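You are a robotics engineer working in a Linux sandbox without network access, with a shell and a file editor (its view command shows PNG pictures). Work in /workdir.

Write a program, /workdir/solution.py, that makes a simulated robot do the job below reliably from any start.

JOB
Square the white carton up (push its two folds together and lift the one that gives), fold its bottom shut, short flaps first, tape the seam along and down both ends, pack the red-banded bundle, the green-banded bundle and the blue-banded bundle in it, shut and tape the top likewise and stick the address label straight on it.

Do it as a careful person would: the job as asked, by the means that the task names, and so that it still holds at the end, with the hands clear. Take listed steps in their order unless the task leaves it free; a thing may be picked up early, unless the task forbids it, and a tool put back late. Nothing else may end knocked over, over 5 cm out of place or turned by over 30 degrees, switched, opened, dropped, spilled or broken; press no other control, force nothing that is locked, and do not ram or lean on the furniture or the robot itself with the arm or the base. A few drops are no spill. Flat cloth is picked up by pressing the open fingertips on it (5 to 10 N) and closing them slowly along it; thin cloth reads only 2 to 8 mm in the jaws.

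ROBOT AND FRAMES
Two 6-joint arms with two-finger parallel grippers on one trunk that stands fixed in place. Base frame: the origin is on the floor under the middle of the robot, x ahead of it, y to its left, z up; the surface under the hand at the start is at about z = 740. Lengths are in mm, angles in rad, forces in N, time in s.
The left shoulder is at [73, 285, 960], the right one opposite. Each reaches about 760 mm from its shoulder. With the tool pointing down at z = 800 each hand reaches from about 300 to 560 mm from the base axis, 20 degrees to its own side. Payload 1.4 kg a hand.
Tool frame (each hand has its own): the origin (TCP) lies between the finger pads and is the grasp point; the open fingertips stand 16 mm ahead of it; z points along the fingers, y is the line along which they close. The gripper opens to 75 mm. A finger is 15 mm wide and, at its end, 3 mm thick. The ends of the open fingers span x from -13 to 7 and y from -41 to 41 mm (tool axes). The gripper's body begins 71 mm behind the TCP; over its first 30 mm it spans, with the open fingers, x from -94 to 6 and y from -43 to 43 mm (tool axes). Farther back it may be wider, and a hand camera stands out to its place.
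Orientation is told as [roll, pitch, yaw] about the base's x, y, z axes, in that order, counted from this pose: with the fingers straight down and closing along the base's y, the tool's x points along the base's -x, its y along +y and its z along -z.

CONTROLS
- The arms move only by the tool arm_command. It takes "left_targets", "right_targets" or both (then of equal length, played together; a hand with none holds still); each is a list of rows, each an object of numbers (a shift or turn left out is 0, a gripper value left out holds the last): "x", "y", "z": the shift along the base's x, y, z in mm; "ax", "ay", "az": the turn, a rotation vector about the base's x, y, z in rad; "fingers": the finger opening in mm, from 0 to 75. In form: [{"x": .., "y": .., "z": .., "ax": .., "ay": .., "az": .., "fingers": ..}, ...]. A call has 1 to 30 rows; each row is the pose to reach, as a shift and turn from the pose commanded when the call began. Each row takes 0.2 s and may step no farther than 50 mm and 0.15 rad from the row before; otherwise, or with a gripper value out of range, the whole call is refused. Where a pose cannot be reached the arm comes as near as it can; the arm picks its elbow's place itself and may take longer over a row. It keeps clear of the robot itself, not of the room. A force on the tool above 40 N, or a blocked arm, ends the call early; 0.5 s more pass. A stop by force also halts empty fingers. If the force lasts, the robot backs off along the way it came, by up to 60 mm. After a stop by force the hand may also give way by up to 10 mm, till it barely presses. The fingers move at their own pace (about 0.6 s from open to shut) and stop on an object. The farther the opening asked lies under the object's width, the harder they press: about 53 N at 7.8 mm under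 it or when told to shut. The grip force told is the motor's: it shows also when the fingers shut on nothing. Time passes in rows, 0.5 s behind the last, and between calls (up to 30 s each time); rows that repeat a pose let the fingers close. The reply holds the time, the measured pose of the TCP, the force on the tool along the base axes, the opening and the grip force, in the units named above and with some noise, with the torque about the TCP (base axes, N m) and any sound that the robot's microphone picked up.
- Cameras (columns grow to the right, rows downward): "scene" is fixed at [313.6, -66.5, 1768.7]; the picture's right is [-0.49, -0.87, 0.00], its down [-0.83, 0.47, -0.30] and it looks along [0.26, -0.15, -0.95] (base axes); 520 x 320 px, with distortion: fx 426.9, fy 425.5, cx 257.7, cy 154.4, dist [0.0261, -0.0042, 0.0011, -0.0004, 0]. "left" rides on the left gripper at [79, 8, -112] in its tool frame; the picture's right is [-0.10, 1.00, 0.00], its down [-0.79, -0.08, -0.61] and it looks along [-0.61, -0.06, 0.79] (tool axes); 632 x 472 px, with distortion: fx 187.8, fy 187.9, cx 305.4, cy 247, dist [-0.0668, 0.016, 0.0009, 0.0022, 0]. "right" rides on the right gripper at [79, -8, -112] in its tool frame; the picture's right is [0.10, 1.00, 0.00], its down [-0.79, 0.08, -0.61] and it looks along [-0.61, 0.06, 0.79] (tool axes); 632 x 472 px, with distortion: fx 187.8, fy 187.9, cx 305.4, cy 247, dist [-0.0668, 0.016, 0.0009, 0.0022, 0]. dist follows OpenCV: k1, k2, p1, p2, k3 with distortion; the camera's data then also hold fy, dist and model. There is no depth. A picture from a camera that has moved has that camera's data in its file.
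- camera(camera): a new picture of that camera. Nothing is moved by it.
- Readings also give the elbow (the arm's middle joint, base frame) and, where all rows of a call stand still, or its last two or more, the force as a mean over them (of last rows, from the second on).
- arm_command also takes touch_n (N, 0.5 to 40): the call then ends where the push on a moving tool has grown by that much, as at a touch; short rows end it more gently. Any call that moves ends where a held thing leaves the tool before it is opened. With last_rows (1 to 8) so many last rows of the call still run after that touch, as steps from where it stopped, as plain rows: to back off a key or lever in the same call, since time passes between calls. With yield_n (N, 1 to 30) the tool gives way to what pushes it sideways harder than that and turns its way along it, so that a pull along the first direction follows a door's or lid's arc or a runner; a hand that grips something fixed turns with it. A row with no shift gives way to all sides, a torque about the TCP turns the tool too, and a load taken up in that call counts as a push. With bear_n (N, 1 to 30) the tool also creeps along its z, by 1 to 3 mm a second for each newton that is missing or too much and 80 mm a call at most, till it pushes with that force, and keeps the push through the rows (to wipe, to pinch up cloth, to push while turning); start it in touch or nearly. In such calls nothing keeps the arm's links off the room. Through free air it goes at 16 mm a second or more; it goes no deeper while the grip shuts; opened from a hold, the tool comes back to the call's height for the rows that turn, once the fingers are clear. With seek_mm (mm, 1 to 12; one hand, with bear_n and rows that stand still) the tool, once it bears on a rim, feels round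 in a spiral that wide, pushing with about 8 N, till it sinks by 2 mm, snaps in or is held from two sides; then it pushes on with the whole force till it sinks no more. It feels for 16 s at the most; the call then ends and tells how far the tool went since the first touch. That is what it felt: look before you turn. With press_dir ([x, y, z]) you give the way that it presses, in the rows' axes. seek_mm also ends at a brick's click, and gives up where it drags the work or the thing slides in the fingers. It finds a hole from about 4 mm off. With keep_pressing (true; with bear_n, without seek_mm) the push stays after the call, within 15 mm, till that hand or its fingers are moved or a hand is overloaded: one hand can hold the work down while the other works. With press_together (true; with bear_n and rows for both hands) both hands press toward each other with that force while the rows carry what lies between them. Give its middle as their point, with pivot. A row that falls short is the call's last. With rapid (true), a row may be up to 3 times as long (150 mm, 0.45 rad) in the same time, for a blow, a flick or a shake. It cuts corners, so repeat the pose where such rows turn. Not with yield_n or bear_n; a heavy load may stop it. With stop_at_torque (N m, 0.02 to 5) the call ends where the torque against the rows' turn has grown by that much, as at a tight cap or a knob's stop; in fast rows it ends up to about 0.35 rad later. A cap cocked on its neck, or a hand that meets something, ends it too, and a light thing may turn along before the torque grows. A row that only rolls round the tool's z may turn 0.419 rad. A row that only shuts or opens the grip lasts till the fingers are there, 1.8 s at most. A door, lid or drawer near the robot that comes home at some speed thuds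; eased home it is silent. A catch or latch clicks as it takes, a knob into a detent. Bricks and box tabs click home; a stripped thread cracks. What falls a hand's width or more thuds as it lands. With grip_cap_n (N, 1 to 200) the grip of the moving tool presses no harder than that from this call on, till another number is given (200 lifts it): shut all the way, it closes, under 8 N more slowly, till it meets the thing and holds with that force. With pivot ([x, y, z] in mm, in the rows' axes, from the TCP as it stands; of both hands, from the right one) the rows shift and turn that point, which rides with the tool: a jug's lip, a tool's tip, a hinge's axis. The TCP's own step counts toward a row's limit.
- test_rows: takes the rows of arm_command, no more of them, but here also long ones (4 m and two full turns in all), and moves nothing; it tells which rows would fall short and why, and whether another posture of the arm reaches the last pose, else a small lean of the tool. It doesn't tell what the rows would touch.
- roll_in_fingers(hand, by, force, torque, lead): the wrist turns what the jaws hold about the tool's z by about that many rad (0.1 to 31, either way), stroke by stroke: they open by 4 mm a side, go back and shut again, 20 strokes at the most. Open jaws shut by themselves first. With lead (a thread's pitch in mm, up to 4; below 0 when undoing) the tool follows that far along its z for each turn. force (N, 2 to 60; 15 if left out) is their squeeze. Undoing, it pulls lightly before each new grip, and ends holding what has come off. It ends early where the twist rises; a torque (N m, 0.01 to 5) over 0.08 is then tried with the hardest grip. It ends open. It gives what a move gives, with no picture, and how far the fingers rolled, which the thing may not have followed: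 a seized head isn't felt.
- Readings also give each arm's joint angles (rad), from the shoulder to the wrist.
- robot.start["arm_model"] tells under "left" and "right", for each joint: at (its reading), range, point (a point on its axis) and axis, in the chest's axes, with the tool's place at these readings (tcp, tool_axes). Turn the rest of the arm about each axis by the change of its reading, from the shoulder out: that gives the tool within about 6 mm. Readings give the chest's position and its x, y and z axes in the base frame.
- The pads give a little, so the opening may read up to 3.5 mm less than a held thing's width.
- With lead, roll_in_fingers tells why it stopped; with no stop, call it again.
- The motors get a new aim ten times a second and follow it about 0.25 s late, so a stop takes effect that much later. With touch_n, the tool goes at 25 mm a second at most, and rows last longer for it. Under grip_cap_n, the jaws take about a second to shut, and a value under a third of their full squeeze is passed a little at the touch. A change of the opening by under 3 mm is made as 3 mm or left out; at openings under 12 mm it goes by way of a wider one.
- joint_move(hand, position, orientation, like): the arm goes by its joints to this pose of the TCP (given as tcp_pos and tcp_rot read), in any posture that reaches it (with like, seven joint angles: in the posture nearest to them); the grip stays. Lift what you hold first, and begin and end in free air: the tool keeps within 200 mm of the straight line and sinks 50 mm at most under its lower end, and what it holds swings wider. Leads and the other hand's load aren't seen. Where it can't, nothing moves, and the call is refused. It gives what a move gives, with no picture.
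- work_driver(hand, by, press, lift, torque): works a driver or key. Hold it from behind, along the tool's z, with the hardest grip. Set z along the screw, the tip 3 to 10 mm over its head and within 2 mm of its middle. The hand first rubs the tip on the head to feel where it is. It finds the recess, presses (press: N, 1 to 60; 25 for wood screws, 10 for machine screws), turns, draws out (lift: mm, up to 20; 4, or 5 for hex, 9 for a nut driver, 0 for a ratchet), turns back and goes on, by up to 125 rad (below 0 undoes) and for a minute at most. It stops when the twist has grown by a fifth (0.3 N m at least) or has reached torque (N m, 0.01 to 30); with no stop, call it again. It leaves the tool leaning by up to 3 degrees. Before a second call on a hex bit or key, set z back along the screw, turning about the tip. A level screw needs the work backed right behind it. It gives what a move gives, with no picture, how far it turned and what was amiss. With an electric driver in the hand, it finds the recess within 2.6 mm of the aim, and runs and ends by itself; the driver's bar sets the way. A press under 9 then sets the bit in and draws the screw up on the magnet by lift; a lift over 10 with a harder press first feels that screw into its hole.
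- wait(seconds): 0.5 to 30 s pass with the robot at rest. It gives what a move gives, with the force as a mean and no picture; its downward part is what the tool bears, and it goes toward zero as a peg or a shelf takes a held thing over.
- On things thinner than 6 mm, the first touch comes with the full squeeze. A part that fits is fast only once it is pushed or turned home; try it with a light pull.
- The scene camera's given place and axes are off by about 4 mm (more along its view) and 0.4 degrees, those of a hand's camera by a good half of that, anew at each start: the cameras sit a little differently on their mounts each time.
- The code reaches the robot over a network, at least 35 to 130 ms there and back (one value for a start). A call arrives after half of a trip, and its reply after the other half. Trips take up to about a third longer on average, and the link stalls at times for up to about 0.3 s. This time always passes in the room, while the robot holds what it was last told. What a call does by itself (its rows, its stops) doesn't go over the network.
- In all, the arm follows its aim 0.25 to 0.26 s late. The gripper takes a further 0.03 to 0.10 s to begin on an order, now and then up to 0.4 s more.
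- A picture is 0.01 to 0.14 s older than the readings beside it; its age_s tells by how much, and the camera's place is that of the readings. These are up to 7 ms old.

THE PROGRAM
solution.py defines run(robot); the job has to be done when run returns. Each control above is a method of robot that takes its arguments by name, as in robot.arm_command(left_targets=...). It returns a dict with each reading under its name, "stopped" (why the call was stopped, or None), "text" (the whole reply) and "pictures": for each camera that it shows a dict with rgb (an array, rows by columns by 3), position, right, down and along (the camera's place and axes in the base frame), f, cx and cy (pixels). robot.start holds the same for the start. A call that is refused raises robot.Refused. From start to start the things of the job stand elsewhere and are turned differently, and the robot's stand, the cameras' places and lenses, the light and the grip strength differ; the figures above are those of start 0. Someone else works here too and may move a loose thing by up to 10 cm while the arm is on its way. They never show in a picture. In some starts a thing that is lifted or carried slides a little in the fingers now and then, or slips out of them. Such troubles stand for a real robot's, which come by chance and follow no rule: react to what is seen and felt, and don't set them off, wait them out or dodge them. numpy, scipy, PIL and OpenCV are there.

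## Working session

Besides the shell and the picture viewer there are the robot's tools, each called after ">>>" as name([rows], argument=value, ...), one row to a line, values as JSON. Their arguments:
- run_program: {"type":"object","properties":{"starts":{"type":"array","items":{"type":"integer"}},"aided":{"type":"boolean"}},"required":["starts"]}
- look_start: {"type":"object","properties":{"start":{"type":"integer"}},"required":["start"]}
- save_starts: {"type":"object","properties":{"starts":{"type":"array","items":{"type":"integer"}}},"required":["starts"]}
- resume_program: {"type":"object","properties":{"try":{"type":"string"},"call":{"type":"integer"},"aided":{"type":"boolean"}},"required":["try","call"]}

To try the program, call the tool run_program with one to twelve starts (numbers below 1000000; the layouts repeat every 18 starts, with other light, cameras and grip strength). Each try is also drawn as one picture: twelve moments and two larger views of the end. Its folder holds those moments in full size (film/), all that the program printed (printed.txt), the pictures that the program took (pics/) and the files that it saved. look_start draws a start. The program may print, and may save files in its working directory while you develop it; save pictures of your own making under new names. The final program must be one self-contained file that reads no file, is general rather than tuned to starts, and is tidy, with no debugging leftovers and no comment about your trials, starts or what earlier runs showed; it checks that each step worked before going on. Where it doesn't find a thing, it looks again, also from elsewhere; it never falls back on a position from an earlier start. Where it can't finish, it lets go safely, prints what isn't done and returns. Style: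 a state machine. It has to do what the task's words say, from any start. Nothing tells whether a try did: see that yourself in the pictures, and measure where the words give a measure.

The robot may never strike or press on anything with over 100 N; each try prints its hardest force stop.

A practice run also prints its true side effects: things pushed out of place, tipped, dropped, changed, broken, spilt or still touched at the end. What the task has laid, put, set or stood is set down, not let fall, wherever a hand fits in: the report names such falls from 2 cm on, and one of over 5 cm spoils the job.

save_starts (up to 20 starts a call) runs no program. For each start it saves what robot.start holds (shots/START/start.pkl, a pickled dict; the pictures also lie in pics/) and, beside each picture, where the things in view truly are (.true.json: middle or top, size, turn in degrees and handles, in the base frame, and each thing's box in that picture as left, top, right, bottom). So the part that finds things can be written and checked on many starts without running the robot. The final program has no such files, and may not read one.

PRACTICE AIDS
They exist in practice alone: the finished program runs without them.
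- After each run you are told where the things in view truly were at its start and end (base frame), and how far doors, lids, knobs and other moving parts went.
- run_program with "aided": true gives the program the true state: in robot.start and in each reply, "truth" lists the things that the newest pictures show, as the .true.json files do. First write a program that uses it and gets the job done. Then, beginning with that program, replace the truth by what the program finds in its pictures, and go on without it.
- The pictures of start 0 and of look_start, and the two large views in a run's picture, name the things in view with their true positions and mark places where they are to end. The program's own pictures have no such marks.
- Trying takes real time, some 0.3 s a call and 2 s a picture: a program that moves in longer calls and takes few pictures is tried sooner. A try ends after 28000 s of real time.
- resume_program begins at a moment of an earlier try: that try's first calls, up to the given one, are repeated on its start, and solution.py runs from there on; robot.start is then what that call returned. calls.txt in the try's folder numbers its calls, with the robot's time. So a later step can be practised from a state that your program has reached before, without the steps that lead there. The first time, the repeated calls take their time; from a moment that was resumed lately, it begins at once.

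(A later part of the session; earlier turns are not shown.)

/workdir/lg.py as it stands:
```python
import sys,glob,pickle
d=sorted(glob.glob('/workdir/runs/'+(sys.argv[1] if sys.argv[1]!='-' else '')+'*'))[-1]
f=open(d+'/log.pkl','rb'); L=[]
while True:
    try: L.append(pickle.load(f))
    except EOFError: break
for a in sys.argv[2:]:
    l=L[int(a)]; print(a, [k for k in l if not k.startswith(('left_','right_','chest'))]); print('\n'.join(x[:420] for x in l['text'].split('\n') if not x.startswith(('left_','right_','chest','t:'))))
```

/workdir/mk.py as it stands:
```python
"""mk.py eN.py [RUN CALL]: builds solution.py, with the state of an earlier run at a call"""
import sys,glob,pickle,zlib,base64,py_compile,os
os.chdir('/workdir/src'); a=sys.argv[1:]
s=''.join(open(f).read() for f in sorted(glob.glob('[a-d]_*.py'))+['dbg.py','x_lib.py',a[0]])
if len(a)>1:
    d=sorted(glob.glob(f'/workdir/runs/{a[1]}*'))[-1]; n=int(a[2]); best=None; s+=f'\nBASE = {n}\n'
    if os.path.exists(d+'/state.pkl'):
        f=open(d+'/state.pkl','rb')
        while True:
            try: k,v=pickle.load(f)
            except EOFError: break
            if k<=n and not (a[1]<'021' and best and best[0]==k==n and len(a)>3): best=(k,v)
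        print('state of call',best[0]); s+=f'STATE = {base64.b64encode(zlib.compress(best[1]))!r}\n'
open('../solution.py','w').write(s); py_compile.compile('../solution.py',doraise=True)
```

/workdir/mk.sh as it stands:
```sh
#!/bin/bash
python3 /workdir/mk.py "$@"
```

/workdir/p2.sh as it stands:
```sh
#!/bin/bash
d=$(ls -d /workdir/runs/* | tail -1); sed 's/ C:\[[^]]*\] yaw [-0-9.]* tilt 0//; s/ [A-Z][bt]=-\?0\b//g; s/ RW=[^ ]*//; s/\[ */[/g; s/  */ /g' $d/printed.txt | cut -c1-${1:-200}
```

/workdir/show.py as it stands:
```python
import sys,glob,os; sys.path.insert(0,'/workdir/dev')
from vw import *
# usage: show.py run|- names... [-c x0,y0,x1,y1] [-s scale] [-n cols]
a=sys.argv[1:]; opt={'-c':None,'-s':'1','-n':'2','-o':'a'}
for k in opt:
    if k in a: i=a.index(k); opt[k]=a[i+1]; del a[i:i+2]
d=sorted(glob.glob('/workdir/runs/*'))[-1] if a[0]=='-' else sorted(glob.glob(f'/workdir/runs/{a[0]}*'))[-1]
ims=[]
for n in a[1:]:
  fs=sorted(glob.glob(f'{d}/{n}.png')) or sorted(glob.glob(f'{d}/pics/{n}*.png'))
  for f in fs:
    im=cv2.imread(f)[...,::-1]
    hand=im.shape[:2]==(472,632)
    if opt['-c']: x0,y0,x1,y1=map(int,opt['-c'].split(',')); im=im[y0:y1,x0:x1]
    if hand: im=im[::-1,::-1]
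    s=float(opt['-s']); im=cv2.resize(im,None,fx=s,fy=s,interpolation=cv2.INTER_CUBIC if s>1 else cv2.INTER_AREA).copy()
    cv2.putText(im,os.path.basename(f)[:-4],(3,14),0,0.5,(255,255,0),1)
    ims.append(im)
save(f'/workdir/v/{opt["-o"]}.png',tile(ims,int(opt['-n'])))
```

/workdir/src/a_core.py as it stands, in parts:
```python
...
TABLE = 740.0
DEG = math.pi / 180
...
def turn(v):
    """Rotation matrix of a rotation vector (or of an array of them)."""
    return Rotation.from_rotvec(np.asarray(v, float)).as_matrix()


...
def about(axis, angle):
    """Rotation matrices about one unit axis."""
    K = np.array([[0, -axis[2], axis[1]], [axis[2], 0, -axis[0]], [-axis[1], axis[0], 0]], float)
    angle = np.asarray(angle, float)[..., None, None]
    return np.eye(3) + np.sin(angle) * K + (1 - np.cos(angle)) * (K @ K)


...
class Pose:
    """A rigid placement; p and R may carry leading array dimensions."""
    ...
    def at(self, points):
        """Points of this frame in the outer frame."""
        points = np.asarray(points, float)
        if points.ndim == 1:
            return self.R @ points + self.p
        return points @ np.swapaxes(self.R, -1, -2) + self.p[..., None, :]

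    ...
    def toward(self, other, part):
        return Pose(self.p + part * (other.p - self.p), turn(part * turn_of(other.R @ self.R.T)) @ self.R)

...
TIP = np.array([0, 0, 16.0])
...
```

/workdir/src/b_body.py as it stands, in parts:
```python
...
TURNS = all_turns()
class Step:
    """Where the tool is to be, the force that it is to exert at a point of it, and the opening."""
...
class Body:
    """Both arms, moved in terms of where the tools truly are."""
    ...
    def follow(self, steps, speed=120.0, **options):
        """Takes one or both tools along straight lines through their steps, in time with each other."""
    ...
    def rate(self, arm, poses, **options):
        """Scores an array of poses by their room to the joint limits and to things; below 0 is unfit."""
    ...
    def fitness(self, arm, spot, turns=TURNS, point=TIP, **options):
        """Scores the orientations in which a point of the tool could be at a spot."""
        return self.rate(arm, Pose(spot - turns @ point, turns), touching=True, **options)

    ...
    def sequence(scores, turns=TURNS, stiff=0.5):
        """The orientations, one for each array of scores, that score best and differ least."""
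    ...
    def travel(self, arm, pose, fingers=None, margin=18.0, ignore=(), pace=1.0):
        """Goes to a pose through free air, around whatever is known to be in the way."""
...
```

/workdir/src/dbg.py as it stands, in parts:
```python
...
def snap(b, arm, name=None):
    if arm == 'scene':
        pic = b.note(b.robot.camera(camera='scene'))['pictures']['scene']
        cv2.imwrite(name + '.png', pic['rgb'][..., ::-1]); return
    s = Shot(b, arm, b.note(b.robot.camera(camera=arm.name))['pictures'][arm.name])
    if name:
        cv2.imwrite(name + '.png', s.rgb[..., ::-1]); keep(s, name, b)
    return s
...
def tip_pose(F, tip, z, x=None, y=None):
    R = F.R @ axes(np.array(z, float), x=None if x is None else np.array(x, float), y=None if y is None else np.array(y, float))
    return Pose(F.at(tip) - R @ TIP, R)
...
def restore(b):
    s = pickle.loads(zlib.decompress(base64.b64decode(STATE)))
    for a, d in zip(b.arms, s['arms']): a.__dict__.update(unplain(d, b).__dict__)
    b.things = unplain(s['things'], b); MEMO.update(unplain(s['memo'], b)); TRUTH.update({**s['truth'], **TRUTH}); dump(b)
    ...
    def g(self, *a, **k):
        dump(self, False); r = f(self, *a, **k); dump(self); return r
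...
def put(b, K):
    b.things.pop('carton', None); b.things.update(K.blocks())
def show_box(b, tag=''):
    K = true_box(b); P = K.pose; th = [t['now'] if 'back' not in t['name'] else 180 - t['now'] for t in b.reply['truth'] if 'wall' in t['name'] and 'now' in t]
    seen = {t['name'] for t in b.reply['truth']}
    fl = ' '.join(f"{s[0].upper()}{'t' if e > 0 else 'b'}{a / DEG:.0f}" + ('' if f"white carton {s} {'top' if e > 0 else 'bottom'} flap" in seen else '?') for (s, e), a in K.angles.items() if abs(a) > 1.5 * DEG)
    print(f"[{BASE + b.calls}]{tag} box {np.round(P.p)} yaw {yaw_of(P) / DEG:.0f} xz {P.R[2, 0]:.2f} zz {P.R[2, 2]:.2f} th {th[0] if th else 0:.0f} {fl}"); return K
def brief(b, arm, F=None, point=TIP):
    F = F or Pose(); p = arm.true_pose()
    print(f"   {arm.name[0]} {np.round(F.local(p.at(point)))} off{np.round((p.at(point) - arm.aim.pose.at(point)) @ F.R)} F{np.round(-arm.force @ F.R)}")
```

>>> resume_program(try="029_start1", call=55, aided=true)

```text
start 1: the program ran to its end; ended at 131 s after 29 calls; force stops 0; side effects: none; picture: runs/035_start1/film.png
truly, at the start (base frame, mm): red-banded bundle middle [689.0, 39.0, 757.0], turned 144.0 degrees; white carton inside top [359.0, -190.0, 818.0], turned -107.0 degrees; green-banded bundle middle [497.0, -15.0, 757.0], turned 33.0 degrees; blue-banded bundle middle [592.0, -75.0, 757.0], turned -135.0 degrees; address label middle [763.0, -82.0, 815.0], turned -155.0 degrees; white carton left bottom flap middle [331.0, -145.0, 748.0], turned to 0.0 degrees (shut 90.0, open 0.0); white carton front bottom flap middle [317.0, -177.0, 742.0], turned to 0.0 degrees (shut 90.0, open 0.0); white carton left wall middle [412.0, -169.0, 748.0], turned to 2.0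 degrees (shut 90.0, open 0.0); white carton back bottom flap middle [274.0, -321.0, 751.0], turned to 0.0 degrees (shut 90.0, open 0.0); white carton back wall middle [359.0, -346.0, 751.0], turned to 178.0 degrees (shut 90.0, open 0.0); white carton left top flap middle [494.0, -193.0, 748.0], turned to 0.0 degrees (shut 90.0, open 0.0); white carton front top flap middle [487.0, -228.0, 742.0], turned to 0.0 degrees (shut 90.0, open 0.0); white carton back top flap middle [444.0, -372.0, 751.0], turned to 0.0 degrees (shut 90.0, open 0.0); red tape gun middle [199.0, -571.0, 769.0], turned -15.0 degrees; carton leaflet middle [647.0, -493.0, 873.0], turned -129.0 degrees
truly, at the end (base frame, mm): white carton middle [468.0, -85.0, 744.0], turned -117.0 degrees; red-banded bundle middle [705.0, 57.0, 757.0], turned 141.0 degrees; white carton inside top [430.0, -65.0, 822.0], turned -117.0 degrees; green-banded bundle middle [615.0, 103.0, 757.0], turned 42.0 degrees; blue-banded bundle middle [649.0, 4.0, 757.0], turned -129.0 degrees; address label middle [763.0, -82.0, 815.0], turned -155.0 degrees; white carton left bottom flap middle [434.0, 20.0, 818.0], turned to 29.7 degrees (shut 90.0, open 0.0); white carton front bottom flap middle [389.0, -44.0, 743.0], turned to -4.0 degrees (shut 90.0, open 0.0); white carton right wall middle [412.0, -199.0, 819.0], turned to 78.2 degrees (shut 90.0, open 0.0); white carton right top flap middle [487.0, -237.0, 817.0], turned to 0.2 degrees (shut 90.0, open 0.0); white carton left wall middle [514.0, 0.0, 820.0], turned to 78.2 degrees (shut 90.0, open 0.0); white carton back wall middle [458.0, -114.0, 894.0], turned to 101.8 degrees (shut 90.0, open 0.0); white carton back bottom flap middle [379.0, -73.0, 897.0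], turned to 0.2 degrees (shut 90.0, open 0.0); white carton back top flap middle [537.0, -154.0, 892.0], turned to 0.2 degrees (shut 90.0, open 0.0); white carton right bottom flap middle [336.0, -160.0, 821.0], turned to -0.0 degrees (shut 90.0, open 0.0); white carton left top flap middle [589.0, -39.0, 817.0], turned to 1.5 degrees (shut 90.0, open 0.0)
truly, parts that move: white carton left bottom flap turns from 90 (shut) to 0 (open) degrees: 0 at the start, 0 to 73.1 on the way, 29.7 at the end; white carton front bottom flap turns from 90 (shut) to 0 (open) degrees: 0 at the start, -4 to 0.2 on the way, -4 at the end; white carton left wall turns from 90 (shut) to 0 (open) degrees: 2 at the start, 2 to 95.8 on the way, 78.2 at the end; white carton back bottom flap turns from 90 (shut) to 0 (open) degrees: 0 at the start, 0 to 0.2 on the way, 0.2 at the end; white carton back wall turns from 90 (shut) to 0 (open) degrees: 178 at the start, 84.2 to 178 on the way, 101.8 at the end; white carton left top flap turns from 90 (shut) to 0 (open) degrees: 0 at the start, 0 to 1.6 on the way, 1.5 at the end; white carton front top flap turns from 90 (shut) to 0 (open) degrees: 0 at the start, 0 to 0.7 on the way, 0.7 at the end; white carton back top flap turns from 90 (shut) to 0 (open) degrees: 0 at the start, 0 to 0.2 on the way, 0.2 at the end
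```

```bash
cd /workdir; ./p2.sh
```

```text
best left 1 of 4 rate 1.00
seen [0.27 -3.29 -2.25 -0.66 -0.19 -0.5 ]
seen [-3.76 -2.44 0.17 -0.08 -0.33 0.14]
6 0 2.0
12 0 2.0
18 0 2.0
18 4 2.9
18 12 6.2
18 24 11.9
[74] box [457. -102. 819.] yaw -109 xz 0.00 zz -0.00 th 91 
fold [0.6, 0.82]
[76]0 box [457. -102. 819.] yaw -109 xz 0.00 zz 0.00 th 91 
 l [20. 59. 10.] off[-5. -2. 4.] F[2. -0. 0.]
[77]15 box [457. -103. 819.] yaw -109 xz 0.00 zz 0.00 th 91 Lb11
 l [20. 52. 9.] off[-5. -11. 7.] F[-1. 1. -4.]
[78]30 box [457. -102. 819.] yaw -109 xz 0.00 zz 0.00 th 91 Lb32
 l [22. 58. 9.] off[-3. -3. 1.] F[1. -1. -5.]
[79]50 box [457. -103. 819.] yaw -109 xz 0.00 zz 0.00 th 91 Lb52
 l [20. 69. 9.] off[-5. 7. 1.] F[1. -1. -5.]
[80]75 box [461. -101. 819.] yaw -111 xz 0.01 zz -0.00 th 92 Lb73
 l [10. 86. 8.] off[-15. 17. 0.] F[0. -1. -4.]
[81] box [468. -101. 819.] yaw -114 xz 0.01 zz -0.00 th 92 Lb30
[83]free box [462. -101. 819.] yaw -118 xz -0.04 zz -0.03 th 78 Lb30 Fb-4
 
```

```bash
cd /workdir; cat >> src/x_lib.py <<'E'
def level(P):
    """nearest pose that stands level"""
    R = P.R.copy(); k = int(np.abs(R[2]).argmax()); up = np.sign(R[2, k]) * R[:, k]
    return Pose(P.p, turn(np.cross(up, Z)) @ R)
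def lathe(b, K, goal, angle, spot, force=8):
    L, R = b.left, b.right; start = K.pose; n = int(abs(angle) / (22 * DEG)) + 1; height = TABLE + 165
    end = Pose(goal.p, goal.R @ about(X, -angle)); path = [start]
    for t in np.linspace(0, 1, n + 1):
        P = start.toward(end, t); P = Pose([P.p[0], P.p[1], height], P.R @ about(X, t * angle)); path.append(P)
    path.append(goal)
    grips = [tip_pose(Pose(), spot + [-113, 0, 0], (1, 0, 0), y=(0, math.cos(r), math.sin(r))) for r in np.arange(24) * 15 * DEG]
    G = Pose([g.p for g in grips], [g.R for g in grips]); sl, sr = [], []
    for P in path:
        K.pose = P; put(b, K); sl.append(b.rate(L, P @ G, opening=44, touching=True, ignore=('arm', 'carton')))
        sr.append(b.fitness(R, P.at(spot + [116, 0, 0]), opening=0, ignore=('arm',)) - np.clip(0.6 + TURNS[:, :, 2] @ P.R[:, 0], 0, None))
    sl = np.min(sl, 0); g = grips[int(sl.argmax())]; turns, worst = b.sequence(sr, stiff=2); print('lathe', sl.max(), int(sl.argmax()) * 15, worst, turns[0][:, 2] @ start.R, turns[-1][:, 2] @ goal.R)
    K.pose = start; put(b, K)
    PL = [P @ g for P in path]; PR = [Pose(P.at(spot + [116, 0, 0]) - T @ TIP, T) for P, T in zip(path, turns)]; xs = [P.R[:, 0] for P in path]
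    b.travel(R, PR[0] + 22 * xs[0], 0); b.travel(L, PL[0] + -22 * xs[0], 44)
    b.follow({L: [Step(PL[0] + -2 * xs[0])], R: [Step(PR[0] + 2 * xs[0])]}, 40); show_box(b, 'near')
    def step(k, F, d=0): return {L: Step(PL[k] + d * Z, F * xs[k]), R: Step(PR[k] + d * Z, -F * xs[k])}
    def go(*steps, speed=100): b.follow({a: [s[a] for s in steps] for a in b.arms}, speed); show_box(b); brief(b, L); brief(b, R)
    go(step(0, force), speed=40); go(step(1, force)); go(*[step(k, force) for k in range(2, len(path) - 1)])
    go(step(-1, force, 10), step(-1, force, -2), speed=50); go(step(-1, 0), speed=40)
    b.follow({L: [Step(PL[-1] + -25 * xs[-1])], R: [Step(PR[-1] + 25 * xs[-1])]}, 60); return show_box(b, 'done')
E
cat > src/e28.py <<'E'
def run(robot):
    b = Body(robot); restore(b); K = show_box(b); K.pose = level(K.pose)
    goal = Pose([465, -150, TABLE + 127.5], about(Z, -100 * DEG) @ about(X, math.pi))
    lathe(b, K, goal, -90 * DEG, np.zeros(3)); snap(b, 'scene', 's1'); snap(b, b.left, 'l1'); print(' ' * 2500)
E
./mk.sh e28.py 035 84; python3 dry.py 035 29 2>&1 | cut -c1-150 | head -3
```

```text
state of call 83
[84] box [ 462. -100.  819.] yaw -117 xz -0.06 zz -0.03 th 78 Lb30 Fb-4
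lathe -12.119097928044422 165 1.0 [-0.79  0.5   0.37] [-0.64 -0.59  0.5 ]
Traceback (most recent call last):
```

```bash
cd /workdir; python3 - <<'E'
s=open('src/x_lib.py').read()
s=s.replace("""    grips = [tip_pose(Pose(), spot + [-113, 0, 0], (1, 0, 0), y=(0, math.cos(r), math.sin(r))) for r in np.arange(24) * 15 * DEG]""",
"""    O = [(a, r) for a in (0, 12, -12, 25, -25, 40, -40) for r in range(0, 360, 15)]
    grips = [tip_pose(Pose(R=about(X, r * DEG)), about(X, -r * DEG) @ (spot + [-113 - 7 * abs(math.sin(a * DEG)), 0, 0]), (math.cos(a * DEG), 0, math.sin(a * DEG)), y=Y) for a, r in O]""")
s=s.replace("ignore=('arm', 'carton')))","ignore=('arm',)))").replace("sl = np.min(sl, 0);","sl = np.min(sl, 0) - np.array([abs(a) / 200 for a, r in O]);").replace("int(sl.argmax()) * 15","O[int(sl.argmax())]")
open('src/x_lib.py','w').write(s)
E
./mk.sh e28.py 035 84; python3 dry.py 035 29 2>&1 | cut -c1-150 | head -3
```

```text
state of call 83
[84] box [ 462. -100.  819.] yaw -117 xz -0.06 zz -0.03 th 78 Lb30 Fb-4
lathe 0.48027381396263613 (-25, 180) 1.0 [-0.79  0.5   0.37] [-0.64 -0.59  0.5 ]
[87]near box [ 462. -100.  819.] yaw -117 xz -0.06 zz -0.03 th 78 Lb30 Fb-4
```

>>> resume_program(try="035_start1", call=84, aided=true)

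```text
start 1: the program ran to its end; ended at 158 s after 12 calls; force stops 0; side effects: none; picture: runs/036_start1/film.png
truly, at the start (base frame, mm): red-banded bundle middle [689.0, 39.0, 757.0], turned 144.0 degrees; white carton inside top [359.0, -190.0, 818.0], turned -107.0 degrees; green-banded bundle middle [497.0, -15.0, 757.0], turned 33.0 degrees; blue-banded bundle middle [592.0, -75.0, 757.0], turned -135.0 degrees; address label middle [763.0, -82.0, 815.0], turned -155.0 degrees; white carton left bottom flap middle [331.0, -145.0, 748.0], turned to 0.0 degrees (shut 90.0, open 0.0); white carton front bottom flap middle [317.0, -177.0, 742.0], turned to 0.0 degrees (shut 90.0, open 0.0); white carton left wall middle [412.0, -169.0, 748.0], turned to 2.0 degrees (shut 90.0, open 0.0); white carton back bottom flap middle [274.0, -321.0, 751.0], turned to 0.0 degrees (shut 90.0, open 0.0); white carton back wall middle [359.0, -346.0, 751.0], turned to 178.0 degrees (shut 90.0, open 0.0); white carton left top flap middle [494.0, -193.0, 748.0], turned to 0.0 degrees (shut 90.0, open 0.0); white carton front top flap middle [487.0, -228.0, 742.0], turned to 0.0 degrees (shut 90.0, open 0.0); white carton back top flap middle [444.0, -372.0, 751.0], turned to 0.0 degrees (shut 90.0, open 0.0); red tape gun middle [199.0, -571.0, 769.0], turned -15.0 degrees; carton leaflet middle [647.0, -493.0, 873.0], turned -129.0 degrees
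truly, at the end (base frame, mm): white carton middle [410.0, -50.0, 745.0], turned -81.0 degrees; red-banded bundle middle [705.0, 57.0, 757.0], turned 141.0 degrees; white carton inside top [369.0, -56.0, 824.0], turned -81.0 degrees; green-banded bundle middle [615.0, 103.0, 757.0], turned 42.0 degrees; blue-banded bundle middle [649.0, 4.0, 757.0], turned -129.0 degrees; address label middle [763.0, -82.0, 815.0], turned -155.0 degrees; white carton left top flap middle [487.0, 28.0, 803.0], turned to 0.7 degrees (shut 90.0, open 0.0); white carton left wall middle [403.0, 15.0, 807.0], turned to 52.1 degrees (shut 90.0, open 0.0); white carton right wall middle [437.0, -205.0, 805.0], turned to 52.1 degrees (shut 90.0, open 0.0); white carton back top flap middle [518.0, -126.0, 862.0], turned to 0.8 degrees (shut 90.0, open 0.0); white carton right bottom flap middle [353.0, -218.0, 810.0], turned to 1.1 degrees (shut 90.0, open 0.0); white carton front top flap middle [497.0, -36.0, 742.0], turned to 2.3 degrees (shut 90.0, open 0.0); white carton back wall middle [430.0, -140.0, 867.0], turned to 127.9 degrees (shut 90.0, open 0.0); white carton right top flap middle [521.0, -192.0, 801.0], turned to 0.1 degrees (shut 90.0, open 0.0); white carton back bottom flap middle [342.0, -154.0, 872.0], turned to 0.2 degrees (shut 90.0, open 0.0); white carton left bottom flap middle [321.0, -5.0, 806.0], turned to 14.8 degrees (shut 90.0, open 0.0)
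truly, parts that move: white carton left bottom flap turns from 90 (shut) to 0 (open) degrees: 0 at the start, 0 to 73.1 on the way, 14.8 at the end; white carton front bottom flap turns from 90 (shut) to 0 (open) degrees: 0 at the start, -7.4 to 0.2 on the way, -7.4 at the end; white carton left wall turns from 90 (shut) to 0 (open) degrees: 2 at the start, 2 to 95.8 on the way, 52.1 at the end; white carton back bottom flap turns from 90 (shut) to 0 (open) degrees: 0 at the start, 0 to 0.2 on the way, 0.2 at the end; white carton back wall turns from 90 (shut) to 0 (open) degrees: 178 at the start, 84.2 to 178 on the way, 127.9 at the end; white carton left top flap turns from 90 (shut) to 0 (open) degrees: 0 at the start, 0 to 1.6 on the way, 0.7 at the end; white carton front top flap turns from 90 (shut) to 0 (open) degrees: 0 at the start, 0 to 2.3 on the way, 2.3 at the end; white carton back top flap turns from 90 (shut) to 0 (open) degrees: 0 at the start, 0 to 0.8 on the way, 0.8 at the end
```

```bash
cd /workdir; ./p2.sh;  python3 show.py - s1 l1 -s 0.8
```

```text
[84] box [462. -101. 819.] yaw -118 xz -0.04 zz -0.03 th 78 Lb30 Fb-4
lathe 0.4614799027809209 (-25, 180) 1.0 [-0.79 0.5 0.36] [-0.64 -0.59 0.5 ]
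[88]near box [466. -108. 818.] yaw -120 xz -0.05 zz -0.03 th 77 Lb30 Fb-5
[89] box [470. -109. 825.] yaw -114 xz 0.04 zz -0.00 th 85 Lb30
 l [513. 1. 822.] off[-3. -1. 3.] F[-2. -8. -1.]
 r [419. -205. 829.] off[11. -1. 10.] F[5. 7. 1.]
[90] box [468. -110. 905.] yaw -114 xz 0.09 zz -0.04 th 83 Lb30
 l [511. 0. 895.] off[-5. -1. -10.] F[-4. -6. 4.]
 r [418. -206. 915.] off[11. -2. 10.] F[2. 6. 2.]
[91] box [421. -101. 803.] yaw -80 xz -0.14 zz -0.02 th 53 Lb15 Ft2
 l [469. -65. 926.] off[-16. -29. 21.] F[-4. 1. 0.]
 r [434. -231. 914.] off[-11. 33. 9.] F[2. -0. -0.]
[92] box [421. -101. 803.] yaw -80 xz -0.14 zz -0.02 th 53 Lb15 Ft2
 l [470. -65. 889.] off[-15. -30. 24.] F[0. 0. -1.]
 r [435. -232. 877.] off[-10. 32. 11.] F[-0. 1. -2.]
[93] box [421. -102. 803.] yaw -80 xz -0.14 zz -0.02 th 52 Lb15 Ft2
 l [485. -36. 872.] off[0. 0. 5.] F[4. -0. 0.]
 r [446. -265. 868.] off[2. -1. 0.] F[2. -2. -0.]
[94]done box [421. -102. 803.] yaw -80 xz -0.14 zz -0.02 th 52 Lb15 Ft2
 
```

View /workdir/v/a.png

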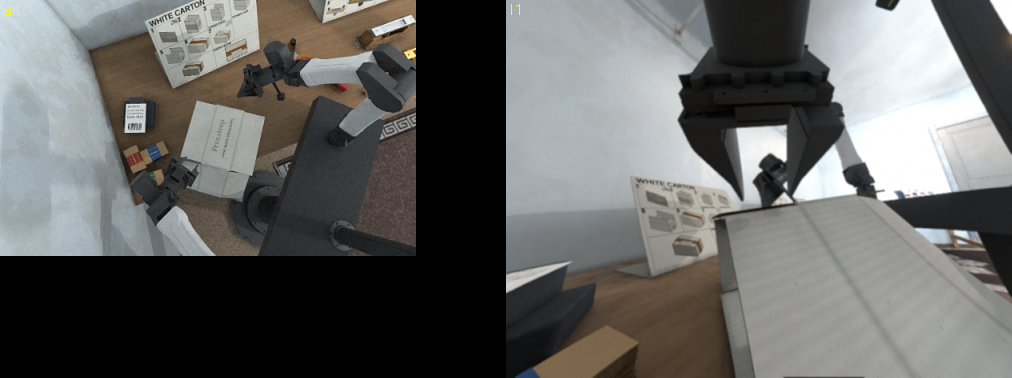

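```bash
cd /workdir; ls runs/036_start1/film; tail -13 runs/036_start1/calls.txt; python3 lg.py 036 7
```

```text
00_81s.png
01_88s.png
02_94s.png
03_99s.png
04_105s.png
05_111s.png
06_126s.png
07_136s.png
08_144s.png
09_154s.png
10_158s.png
11_158s.png
84 130.6 s camera
85 135.7 s arm_command
86 142.8 s arm_command
87 144.1 s arm_command
88 145.3 s arm_command
89 147.3 s arm_command
90 148.9 s arm_command
91 153.5 s arm_command
92 155.2 s arm_command
93 156.8 s arm_command
94 158.0 s arm_command
95 158.1 s camera
96 158.2 s camera
7 ['stopped', 'text', 't', "left joints allow a turn about the tool's z of", "right joints allow a turn about the tool's z of", 'stops so far', 'truth']
left joints allow a turn about the tool's z of: [1.047, -3.142]
right joints allow a turn about the tool's z of: [2.094, -1.92]
stops so far: 1
```

View /workdir/runs/036_start1/film.png

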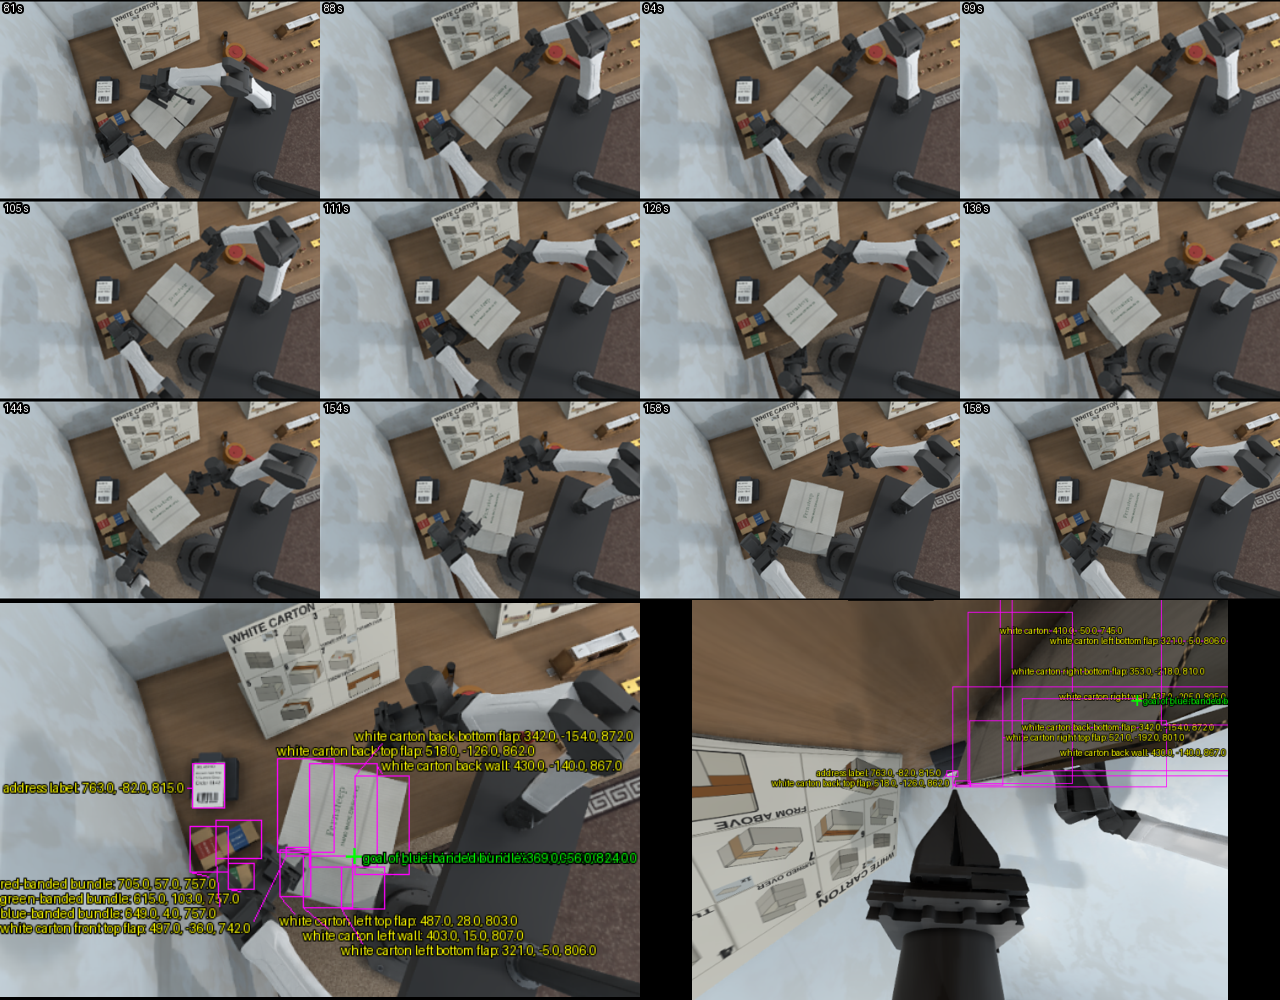

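```bash
cd /workdir; python3 - <<'E'
s=open('src/x_lib.py').read()
s=s.replace("go(*[step(k, force) for k in range(2, len(path) - 1)])","[go(step(k, force), speed=70) for k in range(2, len(path) - 1)]")
s=s.replace("show_box(b); brief(b, L); brief(b, R)","F = show_box(b).pose; brief(b, L, F); brief(b, R, F)")
s=s.replace("abs(angle) / (22 * DEG)","abs(angle) / (16 * DEG)")
open('src/x_lib.py','w').write(s)
E
./mk.sh e28.py 035 84
```

```text
state of call 83
```

>>> resume_program(try="035_start1", call=84, aided=true)

```text
start 1: the program ran to its end; ended at 163 s after 17 calls; force stops 0; side effects: none; picture: runs/037_start1/film.png
truly, at the start (base frame, mm): red-banded bundle middle [689.0, 39.0, 757.0], turned 144.0 degrees; white carton inside top [359.0, -190.0, 818.0], turned -107.0 degrees; green-banded bundle middle [497.0, -15.0, 757.0], turned 33.0 degrees; blue-banded bundle middle [592.0, -75.0, 757.0], turned -135.0 degrees; address label middle [763.0, -82.0, 815.0], turned -155.0 degrees; white carton left bottom flap middle [331.0, -145.0, 748.0], turned to 0.0 degrees (shut 90.0, open 0.0); white carton front bottom flap middle [317.0, -177.0, 742.0], turned to 0.0 degrees (shut 90.0, open 0.0); white carton left wall middle [412.0, -169.0, 748.0], turned to 2.0 degrees (shut 90.0, open 0.0); white carton back bottom flap middle [274.0, -321.0, 751.0], turned to 0.0 degrees (shut 90.0, open 0.0); white carton back wall middle [359.0, -346.0, 751.0], turned to 178.0 degrees (shut 90.0, open 0.0); white carton left top flap middle [494.0, -193.0, 748.0], turned to 0.0 degrees (shut 90.0, open 0.0); white carton front top flap middle [487.0, -228.0, 742.0], turned to 0.0 degrees (shut 90.0, open 0.0); white carton back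 top flap middle [444.0, -372.0, 751.0], turned to 0.0 degrees (shut 90.0, open 0.0); red tape gun middle [199.0, -571.0, 769.0], turned -15.0 degrees; carton leaflet middle [647.0, -493.0, 873.0], turned -129.0 degrees
truly, at the end (base frame, mm): red-banded bundle middle [705.0, 57.0, 757.0], turned 141.0 degrees; white carton inside top [394.0, -55.0, 824.0], turned -89.0 degrees; green-banded bundle middle [615.0, 103.0, 757.0], turned 42.0 degrees; blue-banded bundle middle [649.0, 4.0, 757.0], turned -129.0 degrees; address label middle [763.0, -82.0, 815.0], turned -155.0 degrees; white carton left top flap middle [521.0, 11.0, 802.0], turned to 0.6 degrees (shut 90.0, open 0.0); white carton left wall middle [436.0, 9.0, 806.0], turned to 50.7 degrees (shut 90.0, open 0.0); white carton right wall middle [440.0, -213.0, 804.0], turned to 50.7 degrees (shut 90.0, open 0.0); white carton right bottom flap middle [355.0, -215.0, 808.0], turned to -0.0 degrees (shut 90.0, open 0.0); white carton front top flap middle [523.0, -53.0, 742.0], turned to 2.4 degrees (shut 90.0, open 0.0); white carton back top flap middle [531.0, -148.0, 860.0], turned to 0.2 degrees (shut 90.0, open 0.0); white carton right top flap middle [525.0, -212.0, 799.0], turned to 0.2 degrees (shut 90.0, open 0.0); white carton back wall middle [442.0, -149.0, 865.0], turned to 129.3 degrees (shut 90.0, open 0.0); white carton left bottom flap middle [352.0, 1.0, 805.0], turned to 14.3 degrees (shut 90.0, open 0.0); white carton back bottom flap middle [353.0, -151.0, 869.0], turned to 0.2 degrees (shut 90.0, open 0.0); white carton front bottom flap middle [346.0, -56.0, 745.0], turned to -7.5 degrees (shut 90.0, open 0.0)
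truly, parts that move: white carton left bottom flap turns from 90 (shut) to 0 (open) degrees: 0 at the start, 0 to 29.7 on the way, 14.3 at the end; white carton front bottom flap turns from 90 (shut) to 0 (open) degrees: 0 at the start, -7.5 to 0 on the way, -7.5 at the end; white carton left wall turns from 90 (shut) to 0 (open) degrees: 2 at the start, 2 to 83.3 on the way, 50.7 at the end; white carton back bottom flap turns from 90 (shut) to 0 (open) degrees: 0 at the start, 0 to 0.2 on the way, 0.2 at the end; white carton back wall turns from 90 (shut) to 0 (open) degrees: 178 at the start, 96.7 to 178 on the way, 129.3 at the end; white carton left top flap turns from 90 (shut) to 0 (open) degrees: 0 at the start, 0 to 1.5 on the way, 0.6 at the end; white carton front top flap turns from 90 (shut) to 0 (open) degrees: 0 at the start, 0 to 2.4 on the way, 2.4 at the end; white carton back top flap turns from 90 (shut) to 0 (open) degrees: 0 at the start, 0 to 0.2 on the way, 0.2 at the end
```

```bash
cd /workdir; ./p2.sh | tail -n +4 | paste - - - | sed 's/\.\]/]/g; s/\. / /g'
```

```text
[89] box [469 -109 823] yaw -116 xz 0.02 zz -0.00 th 83 Lb30	 l [-119 -2 -7] off[1 -4 -1] F[7 -1 -1]	 r [109 -1 -4] off[-3 -8 9] F[-8 2 1]
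[90] box [467 -110 904] yaw -115 xz 0.09 zz -0.03 th 83 Lb30	 l [-119 -0 -6] off[2 11 -3] F[8 -3 -2]	 r [108 -1 -4] off[-2 -11 11] F[-5 -3 -0]
[91] box [464 -118 903] yaw -112 xz 0.10 zz -0.31 th 82 Lb30 Fb-2	 l [-120 3 -7] off[2 16 -3] F[9 -1 0]	 r [107 -0 -1] off[-1 -12 6] F[-9 -2 4]
[92] box [462 -127 904] yaw -109 xz 0.10 zz -0.53 th 82 Lb30 Fb-2	 l [-120 4 -6] off[4 16 -1] F[8 -1 -1]	 r [107 -0 2] off[0 -13 4] F[-6 -2 3]
[93] box [460 -134 904] yaw -107 xz 0.10 zz -0.74 th 81 Lb30 Fb-2	 l [-121 4 -5] off[3 17 1] F[6 -3 0]	 r [106 -1 5] off[-0 -10 0] F[-6 -2 1]
[94] box [434 -108 845] yaw -92 xz 0.16 zz 0.02 th 55 Lb15 Fb-2?	 l [-46 -85 40] off[31 -12 -20] F[0 0 3]	 r [122 -52 -5] off[-24 -14 -8] F[1 -0 3]
[95] box [438 -107 803] yaw -87 xz -0.14 zz -0.02 th 53 Lb14 Ft2 Fb-2?	 l [-65 -116 30] off[24 -24 -23] F[-1 -1 -4]	 r [100 -128 -17] off[-32 -6 -8] F[-0 0 0]
[96] box [438 -107 803] yaw -87 xz -0.14 zz -0.02 th 53 Lb14 Ft2 Fb-2?	 l [-58 -117 29] off[24 -24 -19] F[2 1 3]	 r [107 -127 -13] off[-34 -4 -10] F[0 -0 1]
[97] box [438 -107 803] yaw -87 xz -0.14 zz -0.02 th 53 Lb14 Ft2 Fb-2?	 l [-51 -81 31] off[26 -27 -17] F[1 1 -1]	 r [113 -90 -11] off[-34 -6 -9] F[-0 1 0]
[98] box [438 -109 801] yaw -87 xz -0.14 zz -0.02 th 51 Lb14 Ft2 Fb-2?	 l [-80 -63 51] off[1 -6 2] F[-0 0 -0]	 r [145 -88 -1] off[1 0 1] F[1 -2 0]
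[99]done box [438 -109 801] yaw -87 xz -0.14 zz -0.02 th 51 Lb14 Ft2 Fb-2?	 	
```

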